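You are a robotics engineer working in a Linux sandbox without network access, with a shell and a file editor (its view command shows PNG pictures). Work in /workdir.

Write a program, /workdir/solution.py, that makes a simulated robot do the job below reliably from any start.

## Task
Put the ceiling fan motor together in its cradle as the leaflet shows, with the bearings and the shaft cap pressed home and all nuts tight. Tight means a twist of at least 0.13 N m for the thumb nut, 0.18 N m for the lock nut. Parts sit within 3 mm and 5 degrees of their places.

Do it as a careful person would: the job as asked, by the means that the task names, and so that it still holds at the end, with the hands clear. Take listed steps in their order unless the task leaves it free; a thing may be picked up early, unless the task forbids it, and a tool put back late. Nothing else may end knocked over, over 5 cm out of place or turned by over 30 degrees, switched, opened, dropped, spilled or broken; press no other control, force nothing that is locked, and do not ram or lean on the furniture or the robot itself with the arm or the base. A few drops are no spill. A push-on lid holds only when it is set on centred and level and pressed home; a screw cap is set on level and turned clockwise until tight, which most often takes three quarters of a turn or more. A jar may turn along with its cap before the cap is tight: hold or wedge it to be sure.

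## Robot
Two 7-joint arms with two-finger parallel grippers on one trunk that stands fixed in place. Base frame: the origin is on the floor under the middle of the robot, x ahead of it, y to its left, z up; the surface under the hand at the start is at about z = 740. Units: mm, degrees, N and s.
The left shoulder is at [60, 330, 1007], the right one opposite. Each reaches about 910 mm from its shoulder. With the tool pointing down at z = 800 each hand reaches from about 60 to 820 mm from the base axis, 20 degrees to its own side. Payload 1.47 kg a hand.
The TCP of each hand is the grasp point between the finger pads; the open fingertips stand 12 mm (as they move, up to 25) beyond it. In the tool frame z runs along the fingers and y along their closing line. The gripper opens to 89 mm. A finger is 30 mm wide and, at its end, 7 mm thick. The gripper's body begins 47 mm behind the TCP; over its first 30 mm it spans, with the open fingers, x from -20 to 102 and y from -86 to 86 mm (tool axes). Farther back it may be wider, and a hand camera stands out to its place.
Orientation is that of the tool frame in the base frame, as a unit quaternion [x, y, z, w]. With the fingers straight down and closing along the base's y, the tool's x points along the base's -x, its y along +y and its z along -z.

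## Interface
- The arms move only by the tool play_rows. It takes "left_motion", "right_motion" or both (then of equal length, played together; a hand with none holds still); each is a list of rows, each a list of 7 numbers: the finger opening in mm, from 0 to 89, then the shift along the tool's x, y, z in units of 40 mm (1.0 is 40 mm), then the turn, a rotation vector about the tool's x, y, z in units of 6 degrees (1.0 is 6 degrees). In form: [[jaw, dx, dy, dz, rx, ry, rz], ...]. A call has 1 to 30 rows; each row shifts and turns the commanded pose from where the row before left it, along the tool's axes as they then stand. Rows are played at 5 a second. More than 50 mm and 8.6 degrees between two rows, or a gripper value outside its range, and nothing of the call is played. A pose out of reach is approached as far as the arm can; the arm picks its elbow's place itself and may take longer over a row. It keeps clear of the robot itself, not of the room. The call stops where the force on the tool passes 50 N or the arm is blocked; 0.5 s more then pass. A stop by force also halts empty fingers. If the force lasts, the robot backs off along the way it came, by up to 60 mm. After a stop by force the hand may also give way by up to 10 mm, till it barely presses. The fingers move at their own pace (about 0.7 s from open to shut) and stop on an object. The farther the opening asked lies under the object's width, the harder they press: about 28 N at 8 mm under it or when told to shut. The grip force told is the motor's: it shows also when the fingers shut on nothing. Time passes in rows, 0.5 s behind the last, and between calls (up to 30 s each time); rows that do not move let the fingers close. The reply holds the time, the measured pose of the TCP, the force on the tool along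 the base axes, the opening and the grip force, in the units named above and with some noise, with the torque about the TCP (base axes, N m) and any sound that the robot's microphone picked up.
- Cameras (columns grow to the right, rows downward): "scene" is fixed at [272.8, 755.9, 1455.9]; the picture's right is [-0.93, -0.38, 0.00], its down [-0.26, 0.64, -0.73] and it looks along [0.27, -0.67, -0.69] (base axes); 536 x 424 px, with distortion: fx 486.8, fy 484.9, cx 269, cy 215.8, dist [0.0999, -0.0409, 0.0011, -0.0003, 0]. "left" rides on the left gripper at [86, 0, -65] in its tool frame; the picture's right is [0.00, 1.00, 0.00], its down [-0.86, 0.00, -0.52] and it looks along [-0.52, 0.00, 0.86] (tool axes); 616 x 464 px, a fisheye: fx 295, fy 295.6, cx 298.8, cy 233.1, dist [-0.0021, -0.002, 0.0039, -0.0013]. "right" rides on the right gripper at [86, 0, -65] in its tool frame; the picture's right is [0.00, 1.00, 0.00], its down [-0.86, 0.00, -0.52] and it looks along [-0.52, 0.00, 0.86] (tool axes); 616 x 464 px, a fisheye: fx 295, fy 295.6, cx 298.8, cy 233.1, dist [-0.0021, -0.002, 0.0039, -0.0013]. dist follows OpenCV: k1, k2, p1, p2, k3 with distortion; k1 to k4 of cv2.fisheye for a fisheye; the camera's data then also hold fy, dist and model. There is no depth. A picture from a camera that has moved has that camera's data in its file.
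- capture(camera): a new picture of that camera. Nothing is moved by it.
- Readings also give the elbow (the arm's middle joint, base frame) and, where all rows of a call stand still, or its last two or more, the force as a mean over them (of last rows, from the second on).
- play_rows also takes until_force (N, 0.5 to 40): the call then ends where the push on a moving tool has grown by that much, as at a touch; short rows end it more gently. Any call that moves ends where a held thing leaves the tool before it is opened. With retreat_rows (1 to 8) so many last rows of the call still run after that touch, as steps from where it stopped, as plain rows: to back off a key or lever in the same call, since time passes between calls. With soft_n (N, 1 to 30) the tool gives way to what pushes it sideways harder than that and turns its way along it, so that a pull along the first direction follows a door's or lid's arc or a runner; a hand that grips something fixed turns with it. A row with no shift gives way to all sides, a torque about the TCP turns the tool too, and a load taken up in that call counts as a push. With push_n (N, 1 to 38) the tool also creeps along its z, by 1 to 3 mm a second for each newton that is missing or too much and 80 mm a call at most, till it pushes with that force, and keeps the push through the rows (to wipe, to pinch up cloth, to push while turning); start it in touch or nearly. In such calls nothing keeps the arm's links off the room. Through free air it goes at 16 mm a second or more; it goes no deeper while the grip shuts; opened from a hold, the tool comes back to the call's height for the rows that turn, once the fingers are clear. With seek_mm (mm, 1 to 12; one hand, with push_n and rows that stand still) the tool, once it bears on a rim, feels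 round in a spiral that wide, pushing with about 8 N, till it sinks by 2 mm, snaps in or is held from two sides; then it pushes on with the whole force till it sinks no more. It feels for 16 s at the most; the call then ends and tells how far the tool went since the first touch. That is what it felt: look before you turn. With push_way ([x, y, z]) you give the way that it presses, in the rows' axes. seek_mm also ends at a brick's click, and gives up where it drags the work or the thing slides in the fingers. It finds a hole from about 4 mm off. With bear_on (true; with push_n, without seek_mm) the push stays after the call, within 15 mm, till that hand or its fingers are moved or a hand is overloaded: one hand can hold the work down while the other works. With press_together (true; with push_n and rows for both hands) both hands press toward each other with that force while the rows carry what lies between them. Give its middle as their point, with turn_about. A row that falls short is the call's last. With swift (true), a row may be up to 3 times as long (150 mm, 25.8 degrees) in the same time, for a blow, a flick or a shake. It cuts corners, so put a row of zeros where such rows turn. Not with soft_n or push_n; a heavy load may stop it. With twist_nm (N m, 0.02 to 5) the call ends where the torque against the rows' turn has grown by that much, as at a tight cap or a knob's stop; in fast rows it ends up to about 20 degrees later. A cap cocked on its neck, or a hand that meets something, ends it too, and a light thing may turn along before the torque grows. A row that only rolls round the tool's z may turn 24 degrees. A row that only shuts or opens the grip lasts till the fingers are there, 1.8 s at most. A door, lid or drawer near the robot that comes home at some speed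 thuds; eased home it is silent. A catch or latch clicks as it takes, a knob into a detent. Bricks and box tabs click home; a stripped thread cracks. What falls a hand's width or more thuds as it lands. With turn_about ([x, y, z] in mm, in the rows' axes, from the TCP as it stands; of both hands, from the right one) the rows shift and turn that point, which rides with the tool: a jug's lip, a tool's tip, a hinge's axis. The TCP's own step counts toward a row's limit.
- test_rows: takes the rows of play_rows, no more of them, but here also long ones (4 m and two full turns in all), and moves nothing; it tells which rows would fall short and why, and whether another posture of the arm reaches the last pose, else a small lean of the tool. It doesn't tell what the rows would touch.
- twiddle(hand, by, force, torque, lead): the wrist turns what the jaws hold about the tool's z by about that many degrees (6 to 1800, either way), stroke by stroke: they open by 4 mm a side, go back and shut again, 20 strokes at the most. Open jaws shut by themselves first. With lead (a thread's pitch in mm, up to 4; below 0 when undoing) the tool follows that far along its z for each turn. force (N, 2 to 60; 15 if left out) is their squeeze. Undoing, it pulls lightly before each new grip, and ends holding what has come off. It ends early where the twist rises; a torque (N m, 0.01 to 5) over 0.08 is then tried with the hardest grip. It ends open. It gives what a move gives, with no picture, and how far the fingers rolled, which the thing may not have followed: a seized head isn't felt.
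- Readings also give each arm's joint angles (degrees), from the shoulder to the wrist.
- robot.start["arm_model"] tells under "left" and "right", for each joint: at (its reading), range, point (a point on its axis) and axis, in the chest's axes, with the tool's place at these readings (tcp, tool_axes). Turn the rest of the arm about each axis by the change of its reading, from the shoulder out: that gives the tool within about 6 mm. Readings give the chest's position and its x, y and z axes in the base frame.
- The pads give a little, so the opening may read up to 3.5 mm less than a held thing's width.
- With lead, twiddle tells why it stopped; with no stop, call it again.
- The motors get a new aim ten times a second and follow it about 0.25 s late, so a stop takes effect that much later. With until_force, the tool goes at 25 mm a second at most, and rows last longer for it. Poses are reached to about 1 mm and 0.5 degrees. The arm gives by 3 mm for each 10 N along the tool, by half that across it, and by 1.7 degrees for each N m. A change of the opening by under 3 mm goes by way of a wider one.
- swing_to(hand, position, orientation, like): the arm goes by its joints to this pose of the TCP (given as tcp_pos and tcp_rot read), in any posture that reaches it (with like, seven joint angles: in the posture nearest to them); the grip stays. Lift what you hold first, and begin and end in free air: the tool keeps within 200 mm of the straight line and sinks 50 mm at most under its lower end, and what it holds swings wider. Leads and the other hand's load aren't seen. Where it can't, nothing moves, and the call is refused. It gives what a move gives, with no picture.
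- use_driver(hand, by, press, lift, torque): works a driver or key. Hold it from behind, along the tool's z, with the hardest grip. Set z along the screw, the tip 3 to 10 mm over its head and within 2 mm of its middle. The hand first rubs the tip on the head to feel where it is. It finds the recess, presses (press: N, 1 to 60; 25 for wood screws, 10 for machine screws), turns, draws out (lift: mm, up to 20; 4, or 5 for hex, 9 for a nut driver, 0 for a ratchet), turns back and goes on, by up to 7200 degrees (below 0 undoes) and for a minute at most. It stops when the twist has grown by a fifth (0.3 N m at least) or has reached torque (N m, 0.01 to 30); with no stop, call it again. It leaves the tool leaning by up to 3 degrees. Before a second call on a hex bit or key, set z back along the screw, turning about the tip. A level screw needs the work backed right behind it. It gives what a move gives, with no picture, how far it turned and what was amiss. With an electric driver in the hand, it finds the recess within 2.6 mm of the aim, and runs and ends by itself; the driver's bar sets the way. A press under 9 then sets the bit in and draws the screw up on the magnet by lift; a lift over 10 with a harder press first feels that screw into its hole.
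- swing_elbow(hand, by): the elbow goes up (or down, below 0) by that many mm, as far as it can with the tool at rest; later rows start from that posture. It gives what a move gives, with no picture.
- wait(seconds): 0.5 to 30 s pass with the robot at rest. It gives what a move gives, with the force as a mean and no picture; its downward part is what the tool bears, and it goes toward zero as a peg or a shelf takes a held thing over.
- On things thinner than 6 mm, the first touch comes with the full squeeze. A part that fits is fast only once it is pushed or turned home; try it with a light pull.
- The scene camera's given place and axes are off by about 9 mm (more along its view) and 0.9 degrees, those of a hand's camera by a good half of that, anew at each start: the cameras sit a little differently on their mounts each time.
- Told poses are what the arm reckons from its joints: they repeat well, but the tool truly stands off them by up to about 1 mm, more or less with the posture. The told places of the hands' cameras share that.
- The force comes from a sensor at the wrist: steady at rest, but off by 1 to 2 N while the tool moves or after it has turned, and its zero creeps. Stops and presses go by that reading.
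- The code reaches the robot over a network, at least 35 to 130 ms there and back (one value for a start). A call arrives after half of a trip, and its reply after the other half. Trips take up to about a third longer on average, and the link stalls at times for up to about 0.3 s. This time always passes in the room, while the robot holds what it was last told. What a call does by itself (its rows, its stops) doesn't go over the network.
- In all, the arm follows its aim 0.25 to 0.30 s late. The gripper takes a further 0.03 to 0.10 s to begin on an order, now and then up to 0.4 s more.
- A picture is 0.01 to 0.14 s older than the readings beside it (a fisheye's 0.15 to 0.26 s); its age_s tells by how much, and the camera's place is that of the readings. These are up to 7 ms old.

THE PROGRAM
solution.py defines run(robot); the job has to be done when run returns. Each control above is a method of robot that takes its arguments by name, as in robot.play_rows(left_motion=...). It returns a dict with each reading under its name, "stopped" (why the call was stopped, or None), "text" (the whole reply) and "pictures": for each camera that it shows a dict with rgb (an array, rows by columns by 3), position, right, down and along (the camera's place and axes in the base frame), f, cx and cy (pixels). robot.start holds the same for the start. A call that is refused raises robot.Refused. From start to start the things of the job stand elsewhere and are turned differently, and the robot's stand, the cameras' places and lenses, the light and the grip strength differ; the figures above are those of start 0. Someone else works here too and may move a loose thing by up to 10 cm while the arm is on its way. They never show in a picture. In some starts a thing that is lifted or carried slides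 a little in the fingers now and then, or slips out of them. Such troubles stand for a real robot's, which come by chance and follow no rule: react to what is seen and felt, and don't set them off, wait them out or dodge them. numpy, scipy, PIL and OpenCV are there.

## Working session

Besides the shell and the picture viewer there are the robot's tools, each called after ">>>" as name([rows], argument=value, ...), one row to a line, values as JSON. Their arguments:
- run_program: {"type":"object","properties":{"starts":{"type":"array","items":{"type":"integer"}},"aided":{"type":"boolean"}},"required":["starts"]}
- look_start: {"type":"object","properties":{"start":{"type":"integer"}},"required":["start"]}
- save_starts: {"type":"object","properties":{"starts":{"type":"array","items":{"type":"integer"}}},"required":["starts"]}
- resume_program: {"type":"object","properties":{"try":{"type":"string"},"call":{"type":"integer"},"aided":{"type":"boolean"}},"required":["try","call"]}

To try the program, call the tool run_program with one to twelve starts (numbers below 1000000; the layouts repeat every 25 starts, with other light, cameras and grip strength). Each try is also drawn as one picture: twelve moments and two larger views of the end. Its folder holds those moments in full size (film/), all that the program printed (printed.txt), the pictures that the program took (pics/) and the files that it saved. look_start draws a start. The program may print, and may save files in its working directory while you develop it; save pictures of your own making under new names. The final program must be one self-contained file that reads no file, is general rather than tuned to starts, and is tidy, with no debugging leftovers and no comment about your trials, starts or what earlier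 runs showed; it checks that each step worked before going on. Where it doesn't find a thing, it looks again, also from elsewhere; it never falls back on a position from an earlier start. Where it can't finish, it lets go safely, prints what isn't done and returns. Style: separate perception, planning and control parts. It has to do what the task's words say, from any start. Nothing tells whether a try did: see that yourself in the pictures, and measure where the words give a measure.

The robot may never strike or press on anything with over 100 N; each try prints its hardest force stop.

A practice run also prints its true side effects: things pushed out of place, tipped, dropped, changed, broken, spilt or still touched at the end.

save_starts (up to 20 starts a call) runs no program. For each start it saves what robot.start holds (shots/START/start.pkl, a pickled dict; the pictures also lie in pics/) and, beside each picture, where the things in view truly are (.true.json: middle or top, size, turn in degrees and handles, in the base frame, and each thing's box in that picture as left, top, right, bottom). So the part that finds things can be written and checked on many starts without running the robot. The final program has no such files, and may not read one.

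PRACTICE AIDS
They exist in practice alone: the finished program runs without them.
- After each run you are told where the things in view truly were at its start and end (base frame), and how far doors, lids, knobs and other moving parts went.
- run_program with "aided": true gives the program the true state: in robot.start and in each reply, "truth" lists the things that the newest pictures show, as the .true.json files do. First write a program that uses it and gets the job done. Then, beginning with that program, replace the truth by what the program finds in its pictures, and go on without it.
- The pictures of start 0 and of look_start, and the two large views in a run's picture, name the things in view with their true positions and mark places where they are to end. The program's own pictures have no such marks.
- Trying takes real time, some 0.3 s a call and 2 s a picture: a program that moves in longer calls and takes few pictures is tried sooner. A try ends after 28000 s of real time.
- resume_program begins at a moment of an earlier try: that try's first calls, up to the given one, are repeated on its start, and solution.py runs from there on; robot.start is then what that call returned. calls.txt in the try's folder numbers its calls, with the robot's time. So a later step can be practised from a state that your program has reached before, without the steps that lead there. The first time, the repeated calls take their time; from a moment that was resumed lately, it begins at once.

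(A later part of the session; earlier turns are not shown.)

>>> run_program(starts=[500,504,508,512,518,523], aided=true)

```text
start 500: the program ran to its end; ended at 1353 s after 843 calls; force stops 0; side effects: none; picture: runs/030_start500/film.png
truly, at the start (base frame, mm): rotor ring middle [711.0, 403.0, 748.0], turned -102.0 degrees; wound fan stator middle [725.0, 140.0, 825.0], turned -90.0 degrees; top cover middle [420.0, 312.0, 760.0], turned 12.0 degrees; capacitor carrier middle [548.0, -84.0, 748.0], turned -87.0 degrees; round capacitor middle [763.0, -196.0, 762.0], turned -70.0 degrees; terminal block middle [709.0, -244.0, 752.0], turned 94.0 degrees; canopy middle [589.0, -246.0, 774.0], turned -95.0 degrees; thumb nut middle [462.0, 43.0, 752.0], turned 96.0 degrees; thumb nut middle [477.0, 139.0, 752.0], turned 152.0 degrees; thumb nut middle [463.0, -92.0, 752.0], turned 140.0 degrees; red bearing middle [416.0, 85.0, 745.0], turned -180.0 degrees; blue bearing middle [703.0, -126.0, 745.0], turned 5.0 degrees; lock nut middle [432.0, -272.0, 747.0], turned -127.0 degrees; shaft cap middle [718.0, -49.0, 747.0], turned -34.0 degrees; bottom cover middle [591.0, 70.0, 771.0], turned -90.0 degrees; wooden stator ring middle [725.0, 140.0, 750.0], turned -90.0 degrees
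truly, at the end (base frame, mm): rotor ring middle [711.0, 403.0, 748.0], turned -102.0 degrees; wound fan stator middle [725.0, 140.0, 825.0], turned -90.0 degrees; top cover middle [420.0, 312.0, 760.0], turned 12.0 degrees; capacitor carrier middle [548.0, -84.0, 748.0], turned -87.0 degrees; round capacitor middle [482.0, -189.0, 762.0], turned -115.0 degrees; terminal block middle [686.0, -173.0, 752.0], turned 75.0 degrees; canopy middle [589.0, -246.0, 774.0], turned -95.0 degrees; thumb nut middle [462.0, 43.0, 752.0], turned 96.0 degrees; thumb nut middle [460.0, 160.0, 752.0], turned -58.0 degrees; thumb nut middle [463.0, -92.0, 752.0], turned 140.0 degrees; red bearing middle [416.0, 85.0, 745.0], turned -180.0 degrees; blue bearing middle [703.0, -126.0, 745.0], turned 5.0 degrees; lock nut middle [432.0, -272.0, 747.0], turned -127.0 degrees; shaft cap middle [668.0, -7.0, 747.0], turned -21.0 degrees; black knob nut middle [502.0, -520.0, 858.0], turned -90.0 degrees; bearing bridge middle [502.0, -560.0, 837.0], turned -90.0 degrees
thumb nut before: the thumb nut is not between the fingers
thumb nut found 90 now TRUE(460.0 160.0 740..765 y-58 t0)
terminal block found 0 now TRUE(686.0 -173.0 740..764 y75 t0)
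capacitor it does not stay upright
capacitor it does not stay upright
shaft cap found 0 now TRUE(668.0 -7.0 740..754 y-21 t0)

start 504: the program ran to its end; ended at 819 s after 473 calls; force stops 0; side effects: none; picture: runs/030_start504/film.png
truly, at the start (base frame, mm): rotor ring middle [870.0, 308.0, 748.0], turned -119.0 degrees; wound fan stator middle [729.0, 24.0, 825.0], turned -91.0 degrees; top cover middle [480.0, 209.0, 760.0], turned 92.0 degrees; capacitor carrier middle [633.0, -235.0, 748.0], turned 163.0 degrees; round capacitor middle [474.0, -16.0, 762.0], turned -51.0 degrees; terminal block middle [355.0, -91.0, 752.0], turned -112.0 degrees; canopy middle [487.0, -299.0, 774.0], turned -168.0 degrees; thumb nut middle [436.0, -437.0, 752.0], turned 171.0 degrees; thumb nut middle [732.0, -291.0, 752.0], turned 43.0 degrees; thumb nut middle [484.0, -81.0, 752.0], turned -127.0 degrees; red bearing middle [752.0, -236.0, 745.0], turned -8.0 degrees; blue bearing middle [727.0, -374.0, 745.0], turned 137.0 degrees; lock nut middle [438.0, -66.0, 747.0], turned -152.0 degrees; shaft cap middle [556.0, -436.0, 747.0], turned 99.0 degrees; bottom cover middle [591.0, -30.0, 771.0], turned -90.0 degrees; nylon spacer middle [507.0, 405.0, 746.0], turned -90.0 degrees
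truly, at the end (base frame, mm): rotor ring middle [870.0, 308.0, 748.0], turned -119.0 degrees; wound fan stator middle [729.0, 24.0, 825.0], turned -91.0 degrees; top cover middle [480.0, 209.0, 760.0], turned 92.0 degrees; capacitor carrier middle [633.0, -235.0, 748.0], turned 163.0 degrees; round capacitor middle [466.0, -31.0, 754.0], turned -47.0 degrees; terminal block middle [440.0, -159.0, 752.0], turned -156.0 degrees; canopy middle [487.0, -299.0, 774.0], turned -168.0 degrees; thumb nut middle [485.0, -403.0, 752.0], turned 175.0 degrees; thumb nut middle [732.0, -291.0, 752.0], turned 43.0 degrees; thumb nut middle [484.0, -81.0, 752.0], turned -127.0 degrees; red bearing middle [752.0, -236.0, 745.0], turned -8.0 degrees; blue bearing middle [727.0, -374.0, 745.0], turned 137.0 degrees; lock nut middle [438.0, -66.0, 747.0], turned -152.0 degrees; shaft cap middle [559.0, -384.0, 747.0], turned 111.0 degrees; black knob nut middle [502.0, -620.0, 858.0], turned -90.0 degrees; bearing bridge middle [502.0, -660.0, 837.0], turned -90.0 degrees
thumb nut found 0 now TRUE(485.0 -403.0 740..765 y175 t0)
capacitor the capacitor is not where it was
capacitor the capacitor is not where it was
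shaft cap found 0 now TRUE(559.0 -384.0 740..754 y111 t0)
terminal block found 90 now TRUE(440.0 -159.0 740..764 y-156 t0)

start 508: the program ran to its end; ended at 909 s after 563 calls; force stops 0; side effects: none; picture: runs/030_start508/film.png
truly, at the start (base frame, mm): rotor ring middle [787.0, 457.0, 748.0], turned 65.0 degrees; wound fan stator middle [729.0, 219.0, 825.0], turned -93.0 degrees; top cover middle [550.0, 404.0, 760.0], turned 64.0 degrees; capacitor carrier middle [679.0, -38.0, 748.0], turned -80.0 degrees; round capacitor middle [801.0, -220.0, 762.0], turned -158.0 degrees; terminal block middle [447.0, 167.0, 752.0], turned -31.0 degrees; canopy middle [631.0, -233.0, 774.0], turned 166.0 degrees; thumb nut middle [425.0, -31.0, 752.0], turned 100.0 degrees; thumb nut middle [524.0, -109.0, 752.0], turned 16.0 degrees; thumb nut middle [363.0, -261.0, 752.0], turned 139.0 degrees; red bearing middle [556.0, 266.0, 745.0], turned 57.0 degrees; blue bearing middle [640.0, 246.0, 745.0], turned -26.0 degrees; lock nut middle [386.0, 171.0, 747.0], turned 87.0 degrees; shaft cap middle [446.0, -85.0, 747.0], turned 6.0 degrees; wooden stator ring middle [729.0, 219.0, 750.0], turned -93.0 degrees; bottom cover middle [591.0, 120.0, 771.0], turned -90.0 degrees
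truly, at the end (base frame, mm): rotor ring middle [787.0, 457.0, 748.0], turned 65.0 degrees; wound fan stator middle [729.0, 219.0, 825.0], turned -93.0 degrees; top cover middle [550.0, 404.0, 760.0], turned 64.0 degrees; capacitor carrier middle [679.0, -38.0, 748.0], turned -80.0 degrees; round capacitor middle [522.0, -28.0, 754.0], turned -104.0 degrees; terminal block middle [447.0, 167.0, 752.0], turned -31.0 degrees; canopy middle [631.0, -233.0, 774.0], turned 166.0 degrees; thumb nut middle [481.0, -1.0, 752.0], turned -68.0 degrees; thumb nut middle [524.0, -109.0, 752.0], turned 16.0 degrees; thumb nut middle [363.0, -261.0, 752.0], turned 139.0 degrees; red bearing middle [556.0, 266.0, 745.0], turned 57.0 degrees; blue bearing middle [640.0, 246.0, 745.0], turned -26.0 degrees; lock nut middle [484.0, 125.0, 747.0], turned 98.0 degrees; shaft cap middle [471.0, -45.0, 747.0], turned 17.0 degrees; black knob nut middle [502.0, -470.0, 858.0], turned -90.0 degrees; black knob nut middle [502.0, -550.0, 858.0], turned -90.0 degrees
thumb nut found 179 now TRUE(481.0 -1.0 740..765 y-68 t0)
capacitor the capacitor is not where it was
capacitor the capacitor is not where it was
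lock nut found 0 now TRUE(484.0 125.0 740..754 y98 t0)
shaft cap found 0 now TRUE(471.0 -45.0 740..754 y17 t0)

start 512: the program ran to its end; ended at 990 s after 603 calls; force stops 0; side effects: none; picture: runs/030_start512/film.png
truly, at the start (base frame, mm): rotor ring middle [707.0, 419.0, 748.0], turned 167.0 degrees; wound fan stator middle [700.0, 252.0, 825.0], turned -64.0 degrees; top cover middle [453.0, 308.0, 760.0], turned 43.0 degrees; capacitor carrier middle [498.0, -185.0, 748.0], turned 32.0 degrees; round capacitor middle [870.0, -124.0, 762.0], turned -78.0 degrees; terminal block middle [759.0, 59.0, 752.0], turned 31.0 degrees; canopy middle [358.0, -242.0, 774.0], turned 178.0 degrees; thumb nut middle [394.0, 45.0, 752.0], turned -99.0 degrees; thumb nut middle [613.0, -222.0, 752.0], turned -170.0 degrees; thumb nut middle [621.0, -326.0, 752.0], turned -20.0 degrees; red bearing middle [468.0, 130.0, 745.0], turned -104.0 degrees; blue bearing middle [781.0, -257.0, 745.0], turned -167.0 degrees; lock nut middle [443.0, 66.0, 747.0], turned 111.0 degrees; shaft cap middle [551.0, -322.0, 747.0], turned -139.0 degrees; black knob nut middle [502.0, -520.0, 858.0], turned -90.0 degrees; bottom cover middle [591.0, 70.0, 771.0], turned -90.0 degrees
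truly, at the end (base frame, mm): rotor ring middle [707.0, 419.0, 748.0], turned 167.0 degrees; wound fan stator middle [700.0, 252.0, 825.0], turned -64.0 degrees; top cover middle [453.0, 308.0, 760.0], turned 43.0 degrees; capacitor carrier middle [498.0, -185.0, 748.0], turned 32.0 degrees; round capacitor middle [870.0, -124.0, 762.0], turned -78.0 degrees; terminal block middle [759.0, 59.0, 752.0], turned 31.0 degrees; canopy middle [358.0, -242.0, 774.0], turned 178.0 degrees; thumb nut middle [499.0, -40.0, 752.0], turned 178.0 degrees; thumb nut middle [613.0, -222.0, 752.0], turned -170.0 degrees; thumb nut middle [621.0, -326.0, 752.0], turned -20.0 degrees; red bearing middle [468.0, 130.0, 745.0], turned -104.0 degrees; blue bearing middle [781.0, -257.0, 745.0], turned -167.0 degrees; lock nut middle [500.0, 69.0, 747.0], turned 132.0 degrees; shaft cap middle [562.0, -201.0, 747.0], turned -134.0 degrees; black knob nut middle [502.0, -520.0, 858.0], turned -90.0 degrees; bearing bridge middle [502.0, -560.0, 837.0], turned -90.0 degrees
thumb nut before: the thumb nut is not between the fingers
thumb nut the part slipped out of the fingers
thumb nut it does not stay upright
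terminal block before: the terminal block is not where it was
terminal block found 0 now TRUE(759.0 59.0 740..764 y31 t0)
lock nut found 0 now TRUE(500.0 69.0 740..754 y132 t0)
shaft cap found 0 now TRUE(562.0 -201.0 740..754 y-134 t0)

start 518: the program did not end by itself; ended at 23699 s after 14572 calls; force stops 0; side effects: none; picture: runs/030_start518/film.png
truly, at the start (base frame, mm): rotor ring middle [712.0, 440.0, 748.0], turned -76.0 degrees; wound fan stator middle [688.0, 277.0, 825.0], turned -90.0 degrees; top cover middle [449.0, 329.0, 760.0], turned 109.0 degrees; capacitor carrier middle [373.0, -75.0, 748.0], turned -6.0 degrees; round capacitor middle [608.0, -34.0, 762.0], turned -143.0 degrees; terminal block middle [725.0, -75.0, 752.0], turned -91.0 degrees; canopy middle [684.0, -162.0, 774.0], turned -91.0 degrees; thumb nut middle [476.0, 173.0, 752.0], turned -33.0 degrees; thumb nut middle [507.0, 5.0, 752.0], turned 18.0 degrees; thumb nut middle [481.0, 85.0, 752.0], turned 103.0 degrees; red bearing middle [455.0, 38.0, 745.0], turned 1.0 degrees; blue bearing middle [750.0, 36.0, 745.0], turned 18.0 degrees; lock nut middle [534.0, -106.0, 747.0], turned -116.0 degrees; shaft cap middle [699.0, 183.0, 747.0], turned -78.0 degrees; bottom cover middle [591.0, 120.0, 771.0], turned -90.0 degrees; wooden stator ring middle [688.0, 277.0, 750.0], turned -90.0 degrees
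truly, at the end (base frame, mm): rotor ring middle [712.0, 440.0, 748.0], turned -76.0 degrees; wound fan stator middle [688.0, 277.0, 825.0], turned -90.0 degrees; top cover middle [449.0, 329.0, 760.0], turned 109.0 degrees; capacitor carrier middle [373.0, -75.0, 748.0], turned -6.0 degrees; round capacitor middle [608.0, -34.0, 762.0], turned -143.0 degrees; terminal block middle [725.0, -75.0, 752.0], turned -91.0 degrees; canopy middle [684.0, -162.0, 774.0], turned -91.0 degrees; thumb nut middle [505.0, 77.0, 750.0], turned 30.0 degrees; thumb nut middle [507.0, 5.0, 752.0], turned 19.0 degrees; thumb nut middle [497.0, 23.0, 750.0], turned -97.0 degrees; red bearing middle [455.0, 38.0, 745.0], turned 1.0 degrees; blue bearing middle [750.0, 36.0, 745.0], turned 18.0 degrees; lock nut middle [534.0, -106.0, 747.0], turned -116.0 degrees; shaft cap middle [699.0, 183.0, 747.0], turned -78.0 degrees; black knob nut middle [502.0, -470.0, 858.0], turned -90.0 degrees; black knob nut middle [502.0, -550.0, 858.0], turned -90.0 degrees

start 523: the program ran to its end; ended at 1085 s after 673 calls; force stops 0; side effects: none; picture: runs/030_start523/film.png
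truly, at the start (base frame, mm): rotor ring middle [733.0, 420.0, 748.0], turned 104.0 degrees; wound fan stator middle [739.0, 277.0, 825.0], turned -77.0 degrees; top cover middle [538.0, 279.0, 760.0], turned 86.0 degrees; capacitor carrier middle [600.0, -117.0, 748.0], turned -89.0 degrees; round capacitor middle [464.0, 91.0, 762.0], turned 179.0 degrees; terminal block middle [403.0, -239.0, 752.0], turned 165.0 degrees; canopy middle [687.0, -282.0, 774.0], turned 165.0 degrees; thumb nut middle [394.0, -71.0, 752.0], turned 156.0 degrees; thumb nut middle [476.0, 14.0, 752.0], turned 76.0 degrees; thumb nut middle [750.0, -50.0, 752.0], turned 138.0 degrees; red bearing middle [796.0, -114.0, 745.0], turned 120.0 degrees; blue bearing middle [769.0, 71.0, 745.0], turned -116.0 degrees; lock nut middle [500.0, -83.0, 747.0], turned 146.0 degrees; shaft cap middle [508.0, 96.0, 747.0], turned -150.0 degrees; black knob nut middle [552.0, -520.0, 858.0], turned -90.0 degrees; bottom cover middle [641.0, 70.0, 771.0], turned -90.0 degrees
truly, at the end (base frame, mm): rotor ring middle [733.0, 420.0, 748.0], turned 104.0 degrees; wound fan stator middle [739.0, 277.0, 825.0], turned -77.0 degrees; top cover middle [538.0, 279.0, 760.0], turned 86.0 degrees; capacitor carrier middle [600.0, -117.0, 748.0], turned -89.0 degrees; round capacitor middle [463.0, 64.0, 754.0], turned -29.0 degrees; terminal block middle [489.0, -135.0, 752.0], turned 174.0 degrees; canopy middle [687.0, -282.0, 774.0], turned 165.0 degrees; thumb nut middle [394.0, -71.0, 752.0], turned 156.0 degrees; thumb nut middle [500.0, 20.0, 752.0], turned 156.0 degrees; thumb nut middle [750.0, -50.0, 752.0], turned 138.0 degrees; red bearing middle [796.0, -114.0, 745.0], turned 120.0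 degrees; blue bearing middle [769.0, 71.0, 745.0], turned -116.0 degrees; lock nut middle [519.0, -63.0, 747.0], turned 138.0 degrees; shaft cap middle [508.0, 96.0, 747.0], turned -150.0 degrees; black knob nut middle [552.0, -520.0, 858.0], turned -90.0 degrees; bearing bridge middle [552.0, -560.0, 837.0], turned -90.0 degrees
thumb nut it does not stay upright
thumb nut found 0 now TRUE(500.0 20.0 740..765 y156 t0)
lock nut found 0 now TRUE(519.0 -63.0 740..754 y138 t0)
terminal block found 0 now TRUE(489.0 -135.0 740..764 y174 t0)
capacitor the capacitor is not where it was
capacitor the capacitor is not where it was
```

```bash
cd /workdir; grep -n "DROP\|!!!\|lying_at\|# search\|# set_up\|# pick\|find_parts" runs/030_start518/log.txt | sed -n 3,26p | cut -c1-330; du -sh runs/030_start518; df -h /workdir | tail -1
```

```text
29:  58   97.5 find_parts rotor ring 712,439 m0.69; canopy 684,-161 m0.56; blue bearing 749,37 m0.55; top cover 457,332 m0.52; red bearing 455,38 m0.50; carrier 374,-74 m0.49
30:  58   97.5 find_parts rotor ring 712,440 m0.75; shaft cap 699,182 m0.70; lock nut 534,-106 m0.61; top cover 458,332 m0.59; thumb nut 480,85 m0.56; blue bearing 750,36 m0.56; thumb nut 507,5 m0.54; canopy 684,-162 m0.54; carrier 374,-74 m0.54; capacitor 608,-35 m0.53; red bearing 455,38 m0.50; thumb nut 475,172 m0.47; stator 
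31:  58   97.5 # pick thumb nut left lean 0 cost 0.0 (475.4 172.4 740.0 y0.0 t0.0)
49:  78  151.8 DROP thumb nut at [547.7 150.1 794.2]
55:  82  158.5 # search 
68: 110  195.8 find_parts rotor ring 713,440 m0.81; shaft cap 699,182 m0.70; blue bearing 750,36 m0.63; canopy 684,-162 m0.60; top cover 458,332 m0.58; lock nut 535,-105 m0.56; red bearing 455,38 m0.56; carrier 374,-74 m0.49; capacitor 608,-32 m0.44; stator 688,277 m0.42; thumb nut 508,5 m0.37; terminal block 726,-74 m0.36
87: 133  239.2 lying_at thumb nut [115, 121, 127, 133] at [505. 101. 847.]: (501.3 114.8 863.9 y93.7 t145.7) centre [501.8 107.8 853.6] m0.27 TRUE(505.0 77.0 736..763 y30 t90)
88: 133  239.2 # search 
104: 164  285.6 find_parts rotor ring 712,440 m0.82; shaft cap 699,182 m0.70; blue bearing 750,37 m0.63; canopy 684,-162 m0.60; red bearing 455,38 m0.59; top cover 458,332 m0.58; lock nut 535,-105 m0.56; carrier 374,-74 m0.49; capacitor 608,-32 m0.43; stator 688,277 m0.42; thumb nut 508,5 m0.39; terminal block 725,-74 m0.38
123: 187  326.9 lying_at thumb nut [169, 175, 181, 187] at [505.  98. 847.]: (501.9 95.8 834.6 y22.3 t0.0) centre [501.9  95.8 847.1] m0.18 TRUE(505.0 77.0 736..763 y30 t90)
142: 211  358.4 lying_at thumb nut [193, 199, 205, 211] at [520. 158. 838.]: (523.7 153.9 834.0 y140.6 t27.6) centre [519.3 157.6 845.1] m0.31 TRUE(505.0 77.0 736..763 y30 t90)
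143: 211  358.4 # search 
159: 242  405.9 find_parts rotor ring 713,440 m0.82; shaft cap 699,182 m0.69; blue bearing 750,36 m0.64; canopy 684,-162 m0.60; red bearing 455,38 m0.59; top cover 458,332 m0.57; lock nut 535,-105 m0.57; carrier 374,-74 m0.50; capacitor 608,-34 m0.43; stator 688,277 m0.42; thumb nut 507,5 m0.38; terminal block 725,-74 m0.38
178: 265  448.0 lying_at thumb nut [247, 253, 259, 265] at [505. 101. 847.]: (502.7 114.1 864.3 y109.1 t137.2) centre [505.5 106.  855.1] m0.32 TRUE(505.0 77.0 736..763 y30 t90)
179: 265  448.0 # search 
195: 296  495.1 find_parts rotor ring 713,440 m0.81; shaft cap 699,183 m0.71; blue bearing 750,36 m0.61; canopy 684,-162 m0.59; lock nut 535,-105 m0.57; red bearing 455,38 m0.57; top cover 458,332 m0.57; carrier 374,-74 m0.49; stator 688,277 m0.42; capacitor 608,-32 m0.42; terminal block 726,-74 m0.37; thumb nut 508,5 m0.37
214: 319  536.8 lying_at thumb nut [301, 307, 313, 319] at [505.  98. 847.]: (501.8 99.5 833.6 y45.6 t0.0) centre [501.8  99.5 846.1] m0.12 TRUE(505.0 77.0 736..763 y30 t90)
233: 343  568.2 lying_at thumb nut [325, 331, 337, 343] at [520. 155. 838.]: (513.9 168.7 853.8 y126.5 t128.3) centre [519.7 160.8 846. ] m0.22 TRUE(505.0 77.0 736..763 y30 t90)
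249: 374  618.6 find_parts rotor ring 712,440 m0.81; shaft cap 699,182 m0.74; red bearing 455,38 m0.63; blue bearing 750,36 m0.62; lock nut 535,-105 m0.61; canopy 685,-161 m0.60; top cover 458,331 m0.57; carrier 374,-74 m0.52; capacitor 608,-33 m0.47; stator 688,277 m0.41; thumb nut 508,5 m0.39; terminal block 726,-74 m0.38
268: 397  673.5 lying_at thumb nut [379, 385, 391, 397] at [505.  98. 847.]: (503.9 98.0 827.9 y103.5 t21.7) centre [502.8 102.5 839.5] m0.25 TRUE(505.0 77.0 736..763 y30 t90)
269: 397  673.5 # search 
285: 428  721.0 find_parts rotor ring 712,440 m0.80; shaft cap 699,182 m0.71; blue bearing 750,36 m0.62; canopy 684,-161 m0.59; red bearing 455,38 m0.59; lock nut 535,-105 m0.58; top cover 458,332 m0.58; carrier 374,-74 m0.51; capacitor 608,-34 m0.44; stator 688,277 m0.43; thumb nut 507,5 m0.38; terminal block 726,-74 m0.37
304: 451  764.0 lying_at thumb nut [433, 439, 445, 451] at [505.  98. 847.]: (499.7 84.3 835.3 y80.3 t29.2) centre [500.7  90.4 846.2] m0.28 TRUE(505.0 77.0 736..763 y30 t90)
305: 451  764.0 # search 
1.4G	runs/030_start518
/dev/vda        252G  5.1G   77G   7% /
```

```bash
cd /workdir && for s in 500 504 508 512 523; do echo "--- $s"; grep "DROP\|!!!\|lying_at\|# pick\|recognise" runs/030_start$s/log.txt | sed 's/\[[0-9, ]*\] //; s/  */ /g; s/ centre \[[^]]*\]//; s/\.[0-9] / /g; s/terminal block/term/; s/thumb nut/thumb/; s/capacitor/capa/; s/was (.*) now/now/' | cut -c1-140; done | grep -v "shaft cap\|lock nut"
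```

```text
--- 500
 58 94 # pick thumb left lean 0 cost 0 (476 138 740 y-0 t0.0)
 63 131 recognise thumb now (476 137 740 y0 t0.0) m0.68 TRUE(477 139 740..765 y152 t0)
 71 140 recognise thumb now (475 136 740 y0 t0.0) m0.01 TRUE(408 147 737..762 y85 t90)
 71 140 !!! thumb before: the thumb nut is not between the fingers
 125 228 lying_at thumb at [406. 146. 748.]: (419 145 749 y-5 t90.2) m0.42 TRUE(408 147 737..762 y85 t90)
 128 239 # pick thumb right lean 55 cost 5 (419 145 749 y-5 t90.2)
 133 248 recognise thumb now (420 145 749 y-5 t90.3) m0.35 TRUE(408 147 737..762 y85 t90)
 178 315 lying_at thumb at [458 159 766. ]: (459 159 740 y148 t0.0) m0.60 TRUE(460 160 740..765 y-58 t0)
 178 315 !!! thumb found 90 now TRUE(460 160 740..765 y-58 t0)
 181 325 # pick term right lean 0 cost 0 (708 -243 740 y93 t0.0)
 186 332 recognise term now (708 -244 740 y93 t0.0) m0.61 TRUE(709 -244 740..764 y94 t0)
 198 347 DROP term at [ 668 -121. 764.5]
 253 430 lying_at term at [ 682 -170 757. ]: (686 -173 740 y74 t0.0) m0.57 TRUE(686 -173 740..764 y75 t0)
 253 430 !!! term found 0 now TRUE(686 -173 740..764 y75 t0)
 253 430 # pick capa right lean 15 cost 1 (762 -194 740 y0 t0.0)
 259 446 recognise capa now (762 -196 740 y0 t0.0) m0.49 TRUE(763 -196 740..785 y-70 t0)
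 270 460 DROP capa at [643 -43 762.1]
 325 545 lying_at capa at [680 -95 784. ]: (680 -96 800 y-79 t179.6) m0.35 TRUE(681 -96 740..785 y-50 t0)
 325 545 # pick capa right lean 55 cost 1 (680 -96 800 y-79 t179.6)
 331 561 recognise capa now (679 -95 800 y-79 t179.4) m0.60 TRUE(681 -96 740..785 y-50 t0)
 374 619 lying_at capa at [ 490 -212 748. ]: (498 -236 754 y-69 t90.2) m0.54 TRUE(491 -216 735..772 y21 t90)
 374 619 # pick capa right lean 45 cost 7 (498 -236 754 y-69 t90.2)
 380 633 recognise capa now (498 -236 753 y-69 t90.2) m0.54 TRUE(491 -216 735..772 y21 t90)
 422 691 lying_at capa at [ 476 -186 784. ]: (475 -185 797 y154 t178.6) m0.34 TRUE(476 -186 740..785 y-92 t0)
 425 706 # pick capa right lean 45 cost 2 (475 -185 797 y154 t178.6)
 430 714 recognise capa now (476 -184 796 y154 t178.6) m0.36 TRUE(476 -186 740..785 y-92 t0)
 437 721 recognise capa now (478 -187 796 y154 t178.6) m0.34 TRUE(476 -186 740..785 y-92 t0)
 473 771 lying_at capa at [ 487 -213. 748. ]: (497 -235 753 y108 t88.8) m0.54 TRUE(491 -214 738..769 y-161 t90)
 473 771 # pick capa right lean 30 cost 5 (497 -235 753 y108 t88.8)
 479 784 recognise capa now (498 -234 753 y108 t89.1) m0.67 TRUE(491 -214 738..769 y-161 t90)
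 522 841 lying_at capa at [ 480 -179 784. ]: (480 -179 800 y-23 t179.6) m0.33 TRUE(481 -179 740..785 y-126 t0)
 522 841 !!! capa it does not stay upright
 577 935 lying_at capa at [ 480 -180. 784. ]: (480 -179 800 y57 t179.6) m0.31 TRUE(481 -179 740..785 y-126 t0)
 577 935 # pick capa right lean 45 cost 2 (480 -179 800 y57 t179.6)
 583 954 recognise capa now (480 -176 800 y57 t179.6) m0.35 TRUE(481 -179 740..785 y-126 t0)
 587 958 recognise capa now (483 -175 800 y57 t179.6) m0.27 TRUE(481 -179 740..785 y-126 t0)
 624 1009 lying_at capa at [ 490. -219 748. ]: (499 -240 753 y-70 t90.1) m0.55 TRUE(492 -220 735..772 y-160 t90)
 624 1009 # pick capa right lean 45 cost 6 (499 -240 753 y-70 t90.1)
 630 1022 recognise capa now (498 -240 753 y115 t90.0) m0.50 TRUE(492 -220 735..772 y-160 t90)
 672 1080 lying_at capa at [ 476 -187 784. ]: (478 -186 800 y73 t179.5) m0.33 TRUE(478 -186 740..785 y-148 t0)
 672 1080 # pick capa right lean 45 cost 2 (478 -186 800 y73 t179.5)
 678 1096 recognise capa now (479 -184 800 y73 t179.5) m0.35 TRUE(478 -186 740..785 y-148 t0)
 682 1100 recognise capa now (477 -185 800 y73 t179.5) m0.27 TRUE(478 -186 740..785 y-148 t0)
 719 1154 lying_at capa at [ 490 -224 748. ]: (498 -238 753 y109 t89.5) m0.58 TRUE(491 -217 734..773 y-160 t90)
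 719 1154 # pick capa right lean 45 cost 6 (498 -238 753 y109 t89.5)
 725 1168 recognise capa now (497 -237 753 y110 t89.5) m0.48 TRUE(491 -217 734..773 y-160 t90)
 767 1224 lying_at capa at [ 480 -189 784. ]: (481 -189 800 y110 t179.5) m0.33 TRUE(482 -189 740..785 y-115 t0)
 767 1224 !!! capa it does not stay upright
--- 504
 58 99 # pick thumb right lean 0 cost 0 (436 -437 740 y-0 t0.0)
 63 135 recognise thumb now (435 -437 740 y0 t0.0) m0.54 TRUE(436 -437 740..765 y171 t0)
 74 149 DROP thumb at [ 519 -376 791.6]
 129 238 lying_at thumb at [ 485 -404 748. ]: (484 -403 740 y-121 t0.0) m0.64 TRUE(485 -403 740..765 y175 t0)
 129 238 !!! thumb found 0 now TRUE(485 -403 740..765 y175 t0)
 132 248 # pick capa left lean 0 cost 0 (475 -14 740 y-0 t0.0)
 137 257 recognise capa now (474 -14 740 y-0 t0.0) m0.55 TRUE(474 -16 740..785 y-51 t0)
 153 275 DROP capa at [515 -21 805. ]
 208 365 lying_at capa at [471 -16 865. ]: (486 -6 874 y34 t108.9) m0.45 TRUE(466 -31 740..767 y-47 t90)
 211 377 # pick capa left lean 55 cost 11 (486 -6 874 y34 t108.9)
 215 384 recognise capa now (488 -12 874 y34 t109.0) m0.08 TRUE(466 -31 740..767 y-47 t90)
 215 384 !!! capa the capacitor is not where it was
 268 473 lying_at capa at [468 -13 865. ]: (486 -3 875 y30 t109.7) m0.48 TRUE(466 -31 740..767 y-47 t90)
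 271 484 # pick capa left lean 55 cost 11 (486 -3 875 y30 t109.7)
 275 491 recognise capa now (492 -9 875 y30 t109.7) m0.07 TRUE(466 -31 740..767 y-47 t90)
 275 491 !!! capa the capacitor is not where it was
 348 604 # pick term right lean 0 cost 0 (356 -91 740 y69 t0.0)
 354 617 recognise term now (356 -92 740 y66 t0.0) m0.48 TRUE(355 -91 740..764 y-112 t0)
 367 634 DROP term at [468 -66 803.1]
 422 728 lying_at term at [ 407 -126 766. ]: (407 -117 754 y-3 t89.5) m0.60 TRUE(406 -128 740..770 y177 t90)
 422 728 # pick term right lean 30 cost 4 (407 -117 754 y-3 t89.5)
 428 748 recognise term now (406 -115 753 y-3 t90.1) m0.62 TRUE(406 -128 740..770 y177 t90)
 470 804 lying_at term at [ 439 -154 757. ]: (441 -160 740 y23 t0.0) m0.47 TRUE(440 -159 740..764 y-156 t0)
 470 804 !!! term found 90 now TRUE(440 -159 740..764 y-156 t0)
--- 508
 58 92 # pick thumb left lean 0 cost 0 (424 -30 740 y-0 t0.0)
 63 130 recognise thumb now (423 -30 740 y0 t0.0) m0.69 TRUE(425 -31 740..765 y100 t0)
 75 145 DROP thumb at [497 17 779.3]
 130 236 lying_at thumb at [421. -34. 748.]: (422 -35 765 y74 t179.3) m0.54 TRUE(422 -35 740..765 y140 t180)
 133 250 # pick thumb left lean 10 cost 6 (422 -35 765 y74 t179.3)
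 138 258 recognise thumb now (421 -35 765 y74 t179.5) m0.57 TRUE(422 -35 740..765 y140 t180)
 177 306 lying_at thumb at [435 -9 748. ]: (437 7 750 y93 t91.4) m0.44 TRUE(438 -6 737..762 y-177 t90)
 180 317 # pick thumb right lean 30 cost 4 (437 7 750 y93 t91.4)
 185 324 recognise thumb now (437 6 750 y93 t91.2) m0.51 TRUE(438 -6 737..762 y-177 t90)
 228 377 lying_at thumb at [478 -1 757. ]: (481 -1 740 y67 t0.0) m0.61 TRUE(481 -1 740..765 y-68 t0)
 228 377 !!! thumb found 179 now TRUE(481 -1 740..765 y-68 t0)
 228 377 # pick capa right lean 15 cost 1 (801 -218 740 y0 t0.0)
 234 391 recognise capa now (801 -219 740 y-0 t0.0) m0.54 TRUE(801 -220 740..785 y-158 t0)
 246 406 DROP capa at [700 -80 770.6]
 301 491 lying_at capa at [ 736 -133 784. ]: (737 -133 800 y-168 t179.5) m0.35 TRUE(738 -133 740..785 y-158 t0)
 301 491 # pick capa right lean 45 cost 1 (737 -133 800 y-168 t179.5)
 307 505 recognise capa now (739 -136 800 y-168 t179.5) m0.39 TRUE(738 -133 740..785 y-158 t0)
 313 512 recognise capa now (738 -138 800 y-168 t179.5) m0.27 TRUE(738 -133 740..785 y-158 t0)
 348 555 lying_at capa at [560 -32 883. ]: (542 -49 882 y48 t76.4) m0.46 TRUE(522 -28 735..772 y-104 t90)
 351 566 # pick capa left lean 45 cost 1 (542 -49 882 y48 t76.4)
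 355 573 recognise capa now (539 -42 882 y48 t76.4) m0.07 TRUE(522 -28 735..772 y-104 t90)
 355 573 !!! capa the capacitor is not where it was
 408 658 lying_at capa at [567 -22 874. ]: (543 -33 876 y50 t77.3) m0.52 TRUE(522 -28 735..772 y-104 t90)
 411 669 # pick capa left lean 45 cost 1 (543 -33 876 y50 t77.3)
 415 677 recognise capa now (538 -29 876 y50 t77.4) m0.08 TRUE(522 -28 735..772 y-104 t90)
 415 677 !!! capa the capacitor is not where it was
--- 512
 58 97 # pick thumb left lean 0 cost 0 (395 44 740 y-0 t0.0)
 63 135 recognise thumb now (394 45 740 y-0 t0.0) m0.65 TRUE(394 45 740..765 y-99 t0)
 71 144 recognise thumb now (397 46 740 y-0 t0.0) m0.02 TRUE(399 128 740..765 y-112 t0)
 71 144 !!! thumb before: the thumb nut is not between the fingers
 125 235 lying_at thumb at [400 127 766. ]: (399 129 778 y93 t177.8) m0.37 TRUE(399 128 740..765 y-112 t0)
 125 235 # pick thumb left lean 10 cost 5 (399 129 778 y93 t177.8)
 131 251 recognise thumb now (399 128 778 y93 t178.0) m0.34 TRUE(399 128 740..765 y-112 t0)
 142 264 !!! thumb the part slipped out of the fingers
 197 354 lying_at thumb at [433. 44. 748.]: (432 43 765 y62 t179.6) m0.61 TRUE(431 42 740..765 y-178 t180)
 197 354 # pick thumb left lean 10 cost 7 (432 43 765 y62 t179.6)
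 203 370 recognise thumb now (431 43 765 y62 t179.7) m0.51 TRUE(431 42 740..765 y-178 t180)
 241 420 lying_at thumb at [471 -15 748. ]: (455 -17 749 y-178 t91.2) m0.45 TRUE(467 -18 736..763 y-88 t90)
 241 420 # pick thumb left lean 20 cost 7 (455 -17 749 y-178 t91.2)
 247 432 recognise thumb now (455 -17 749 y-178 t91.0) m0.67 TRUE(467 -18 736..763 y-88 t90)
 290 484 lying_at thumb at [480 -39 766. ]: (481 -39 778 y-166 t179.3) m0.37 TRUE(481 -40 740..765 y-119 t0)
 290 484 # pick thumb left lean 10 cost 6 (481 -39 778 y-166 t179.3)
 296 500 recognise thumb now (482 -39 778 y-166 t179.5) m0.32 TRUE(481 -40 740..765 y-119 t0)
 336 549 lying_at thumb at [498 -14 748. ]: (514 -14 750 y4 t91.5) m0.44 TRUE(501 -16 736..763 y-85 t90)
 339 562 # pick thumb right lean 55 cost 4 (514 -14 750 y4 t91.5)
 344 570 recognise thumb now (514 -14 750 y4 t91.6) m0.33 TRUE(501 -16 736..763 y-85 t90)
 386 629 lying_at thumb at [499 -39 766. ]: (500 -41 777 y-76 t178.1) m0.34 TRUE(499 -40 740..765 y178 t0)
 386 629 !!! thumb it does not stay upright
 389 641 # pick term left lean 40 cost 3 (760 59 740 y-149 t0.0)
 394 648 recognise term now (756 62 740 y-149 t0.0) m0.12 TRUE(759 59 740..764 y31 t0)
 394 648 !!! term before: the terminal block is not where it was
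 449 735 lying_at term at [759 58 766. ]: (759 59 740 y-149 t0.0) m0.54 TRUE(759 59 740..764 y31 t0)
 449 735 !!! term found 0 now TRUE(759 59 740..764 y31 t0)
--- 523
 58 95 # pick thumb left lean 0 cost 0 (474 13 740 y0 t0.0)
 63 132 recognise thumb now (474 12 740 y0 t0.0) m0.65 TRUE(476 14 740..765 y76 t0)
 75 146 DROP thumb at [536 27. 784.2]
 130 234 lying_at thumb at [493 16 766. ]: (492 16 778 y103 t178.4) m0.34 TRUE(494 18 740..765 y71 t0)
 133 249 # pick thumb right lean 35 cost 6 (492 16 778 y103 t178.4)
 138 256 recognise thumb now (493 16 778 y103 t178.2) m0.49 TRUE(494 18 740..765 y71 t0)
 183 310 lying_at thumb at [501 2 748. ]: (497 -12 749 y-97 t90.3) m0.41 TRUE(500 1 737..762 y-8 t90)
 183 310 # pick thumb right lean 30 cost 3 (497 -12 749 y-97 t90.3)
 189 322 recognise thumb now (497 -11 749 y-98 t90.4) m0.64 TRUE(500 1 737..762 y-8 t90)
 228 371 lying_at thumb at [499 21 766. ]: (499 20 778 y-162 t177.3) m0.31 TRUE(501 22 740..765 y67 t0)
 231 387 # pick thumb left lean 10 cost 5 (499 20 778 y-162 t177.3)
 236 395 recognise thumb now (500 19 778 y-162 t177.5) m0.26 TRUE(501 22 740..765 y67 t0)
 277 446 lying_at thumb at [506 35 748. ]: (516 46 749 y-127 t88.9) m0.47 TRUE(510 39 736..763 y143 t90)
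 277 446 # pick thumb left lean 55 cost 3 (516 46 749 y-127 t88.9)
 283 458 recognise thumb now (516 46 750 y-127 t88.9) m0.25 TRUE(510 39 736..763 y143 t90)
 322 509 lying_at thumb at [497 18 766. ]: (498 18 778 y82 t178.6) m0.33 TRUE(500 20 740..765 y156 t0)
 322 509 !!! thumb it does not stay upright
 376 599 lying_at thumb at [499 18 766. ]: (499 17 740 y122 t0.0) m0.47 TRUE(500 20 740..765 y156 t0)
 376 599 !!! thumb found 0 now TRUE(500 20 740..765 y156 t0)
 453 717 # pick term right lean 15 cost 2 (402 -239 740 y165 t0.0)
 459 729 recognise term now (401 -239 740 y165 t0.0) m0.53 TRUE(403 -239 740..764 y165 t0)
 474 747 DROP term at [522 -94 769.1]
 529 832 lying_at term at [ 489. -140. 757.]: (488 -135 740 y173 t0.0) m0.56 TRUE(489 -135 740..764 y174 t0)
 529 832 !!! term found 0 now TRUE(489 -135 740..764 y174 t0)
 532 848 # pick capa left lean 0 cost 0 (462 88 740 y0 t0.0)
 537 855 recognise capa now (462 89 740 y0 t0.0) m0.60 TRUE(464 91 740..785 y179 t0)
 549 869 DROP capa at [543. 75 791.8]
 604 960 lying_at capa at [459 43 856. ]: (448 41 888 y-179 t154.5) m0.41 TRUE(463 64 736..772 y-29 t90)
 607 970 # pick capa right lean 30 cost 1 (448 41 888 y-179 t154.5)
 611 977 recognise capa now (441 46 888 y-179 t153.4) m0.17 TRUE(463 64 736..772 y-29 t90)
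 611 977 !!! capa the capacitor is not where it was
 664 1062 lying_at capa at [462 46 856. ]: (472 25 865 y-51 t107.0) m0.33 TRUE(463 64 736..772 y-29 t90)
 667 1072 # pick capa right lean 55 cost 9 (472 25 865 y-51 t107.0)
 671 1079 recognise capa now (476 25 865 y-51 t107.0) m0.06 TRUE(463 64 736..772 y-29 t90)
 671 1079 !!! capa the capacitor is not where it was
```

```bash
cd /workdir; wc -l src/*.py; cat src/00_head.py src/23_stray.py
```

```text
   110 src/00_head.py
   198 src/10_models.py
   123 src/12_kinds.py
   265 src/20_view.py
   194 src/22_find.py
    82 src/23_stray.py
    65 src/24_track.py
   383 src/30_plan.py
   148 src/40_arm.py
   319 src/50_cell.py
   327 src/60_task.py
  2214 total
"""Assembles the ceiling fan motor in its cradle, in the order of the leaflet.

Lengths are in mm, angles in degrees, forces in N. A pose is a 4 x 4 matrix in the base frame.
The file runs from the models over perception, planning and control to the task itself.
"""
import re
from collections import Counter
from contextlib import suppress
from copy import copy
from dataclasses import dataclass
from functools import cached_property, lru_cache
from itertools import chain, product

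import cv2
import numpy as np
from scipy import ndimage
from scipy.spatial.transform import Rotation

X, Y, Z = np.eye(3)
TABLE = 740.0
SIDES = {"left": 1, "right": -1}


# ======================================================================================
# Geometry
# ======================================================================================

def frame(position=(0, 0, 0), rotation=np.eye(3)):
    pose = np.eye(4)
    pose[:3, :3], pose[:3, 3] = rotation, position
    return pose


def rotation(vector):
    """The rotation matrix of a rotation vector in degrees."""
    return cv2.Rodrigues(np.radians(np.asarray(vector, float)))[0]


def rotation_vector(matrix):
    return Rotation.from_matrix(matrix[:3, :3]).as_rotvec(degrees=True)


def upright(x, y, z, yaw=0.0):
    return frame((x, y, z), rotation(Z * yaw))


def inverse(pose):
    return frame(-pose[:3, 3] @ pose[:3, :3], pose[:3, :3].T)


def transform(pose, points):
    return np.asarray(points, float) @ pose[:3, :3].T + pose[:3, 3]


def shifted(pose, offset):
    return frame(offset) @ pose


def turned(pose, vector, pivot):
    """The pose turned by a rotation vector about a point, both in the base frame."""
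    matrix = rotation(vector)
    return frame(pivot - matrix @ pivot, matrix) @ pose


def place_of(pose):
    return pose[:3, 3].copy()


def bearing(vector):
    return float(np.degrees(np.arctan2(vector[1], vector[0])))


def heading(angle):
    return np.array([np.cos(np.radians(angle)), np.sin(np.radians(angle)), 0.0])


def yaw_of(pose):
    return bearing(pose[:3, 0])


def tilt_of(pose):
    return float(np.degrees(np.arccos(np.clip(pose[2, 2], -1, 1))))


def wrap(angle, period=360.0):
    return (angle + period / 2) % period - period / 2


def span(a, b):
    """The level distance between two points."""
    return float(np.hypot(a[0] - b[0], a[1] - b[1]))


def unit(vectors):
    return vectors / (np.linalg.norm(vectors, axis=-1, keepdims=True) + 1e-12)


def raised(pose, height):
    return shifted(pose, height * Z)


def pointing_down(yaw, lean=0.0):
    """A tool rotation with a level closing line. The lean lifts the camera and points the fingers its way."""
    return rotation(Z * yaw) @ rotation(Y * (180 + lean))


def hand_yaw(pose):
    """The part of a tool's rotation that is a turn about the vertical, as pointing_down takes it."""
    turn = pose[:3, :3] @ pointing_down(0).T
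    return float(np.degrees(np.arctan2(turn[1, 0] - turn[0, 1], turn[0, 0] + turn[1, 1])))


# ======================================================================================
# Perception: a part that has fallen and may lie any way
# ======================================================================================

ANY_WAY = [slide(axis, 6) for axis in np.eye(3)] + [swivel(axis, 12) for axis in np.eye(3)]


def attitude(azimuth, tilt, roll=0.0):
    """A rotation that tilts z toward an azimuth. Without roll about that z, the y axis stays level."""
    return rotation(Z * azimuth) @ rotation(Y * tilt) @ rotation(Z * roll)


def attitudes(kind):
    """Rotations that cover the ways a kind of part can come to lie."""
    step, boxy = 18 if kind.radius < 30 else 11, kind is TERMINAL
    for tilt in np.arange(0, kind.tumble + 1, step):
        count = round(360 / step * (1 if boxy else np.sin(np.radians(tilt)))) or 1
        for azimuth, roll in product(np.arange(count) * 360 / count, (0, 90) if boxy and tilt % 180 else (0,)):
            yield attitude(azimuth, tilt, roll)


def spots_like(kind, views, region, known, near):
    """Points where the views agree on a patch of a kind's colour, or on a small thing on the bare table.

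    The plainest ones, and those nearest to a place, come first.
    """
    maps, found = ColourMaps(views, region), []
    radius, _, colour = kind.shape.paint[0]
    around, levels = np.hypot(kind.radius, kind.middle) + 7, TABLE + np.arange(8, 172, 9)
    scores = np.array([maps.ring(radius, z, colour) * (1.1 - maps.ring(around, z, colour)) ** 2 for z in levels])
    if kind.radius < 15:
        odd = (1 - maps.ring(6, levels[0], "table")) * (maps.ring(6, levels[0], "any") > 0.8)
        scores[0] = np.maximum(scores[0], 0.7 * odd * maps.ring(around, TABLE, "table"))
    rivals = [part for part in known if part.kind is kind or part.kind.radius < 20]
    for level, row, column in zip(*np.nonzero((scores == ndimage.maximum_filter(scores, (7, 9, 9))) & (scores > 0.1))):
        point = maps.cells[row, column] + levels[level] * Z
        if all(span(point, part.centre) > part.kind.radius + 5 for part in rivals):
            found.append((scores[level, row, column] / (1 + (span(point, near) / 120) ** 2), point))
    return [point for _, point in sorted(found, key=lambda spot: -spot[0])]


def evidence(body, views, others):
    """How much of the pictures' edges a body accounts for, less what it should show but doesn't."""
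    total = 0.0
    for view in views:
        points, normals = view.edges(body, others)
        if len(points):
            apart = np.unique(np.rint(view.project(points) / 3), axis=0, return_index=True)[1]
            total += (view.agreement(points[apart], normals[apart]) - 0.2).sum()
    return total


def lying_at(kind, point, views, others):
    """The part that the views show about a point, whichever way it lies."""
    size = 1.5 + kind.radius / 20
    soft, offsets = [view.softened(0.8 * size) for view in views], grid(3 * size, size, (X, Y, 1.2 * Z))
    guesses = [sweep(Body(kind.shape, frame(point - kind.middle * turn[:, 2], turn)), soft, offsets, others, 40)[0]
               for turn in attitudes(kind)]
    found = []
    for body in sorted(guesses, key=lambda guess: -evidence(guess, soft, others))[:16]:
        for reaches in ((2.5 * size, 2 * size, 1.5 * size, 3), (3, 2, 1.5, 1.5)):
            body = fit(body, views, ANY_WAY, others, reaches, transform(body.pose, kind.middle * Z))
            if kind.period and kind is not TERMINAL:
                body = best_yaw(body, views, np.arange(0, kind.period, 200 / kind.radius), others)
        found += [body.pose, turned(body.pose, 180 * body.pose[:3, 1], transform(body.pose, kind.middle * Z))][:1 + (kind.tumble > 90)]
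    shape = kind.shape.from_near()
    body = max((fit(Body(shape, pose), views, ANY_WAY, others, (2, 1.5, 1.5), place_of(pose)) for pose in found),
               key=lambda body: evidence(body, views, others))
    pose = body.pose if kind.period else frame(place_of(body.pose), attitude(bearing(body.pose[:3, 2]), tilt_of(body.pose)))
    if tilt_of(pose) < 5:
        pose = upright(*pose[:2, 3], next((z for z in kind.floors if abs(z - pose[2, 3]) < 3), pose[2, 3]), yaw_of(pose))
    return Part(kind, pose, support(Body(kind.shape, pose), views, others))


def stray_near(kind, point, views, known, others):
    """The part that near views show at a point or a little off it; None if they show none."""
    reach = 50 + kind.radius
    spots = spots_like(kind, views, point[:2, None] + (-reach, reach), known, point)
    found = [lying_at(kind, spot, views, others) for spot in spots[:1] or [point]]
    return next((part for part in found if part.merit > 0.22), None)
```

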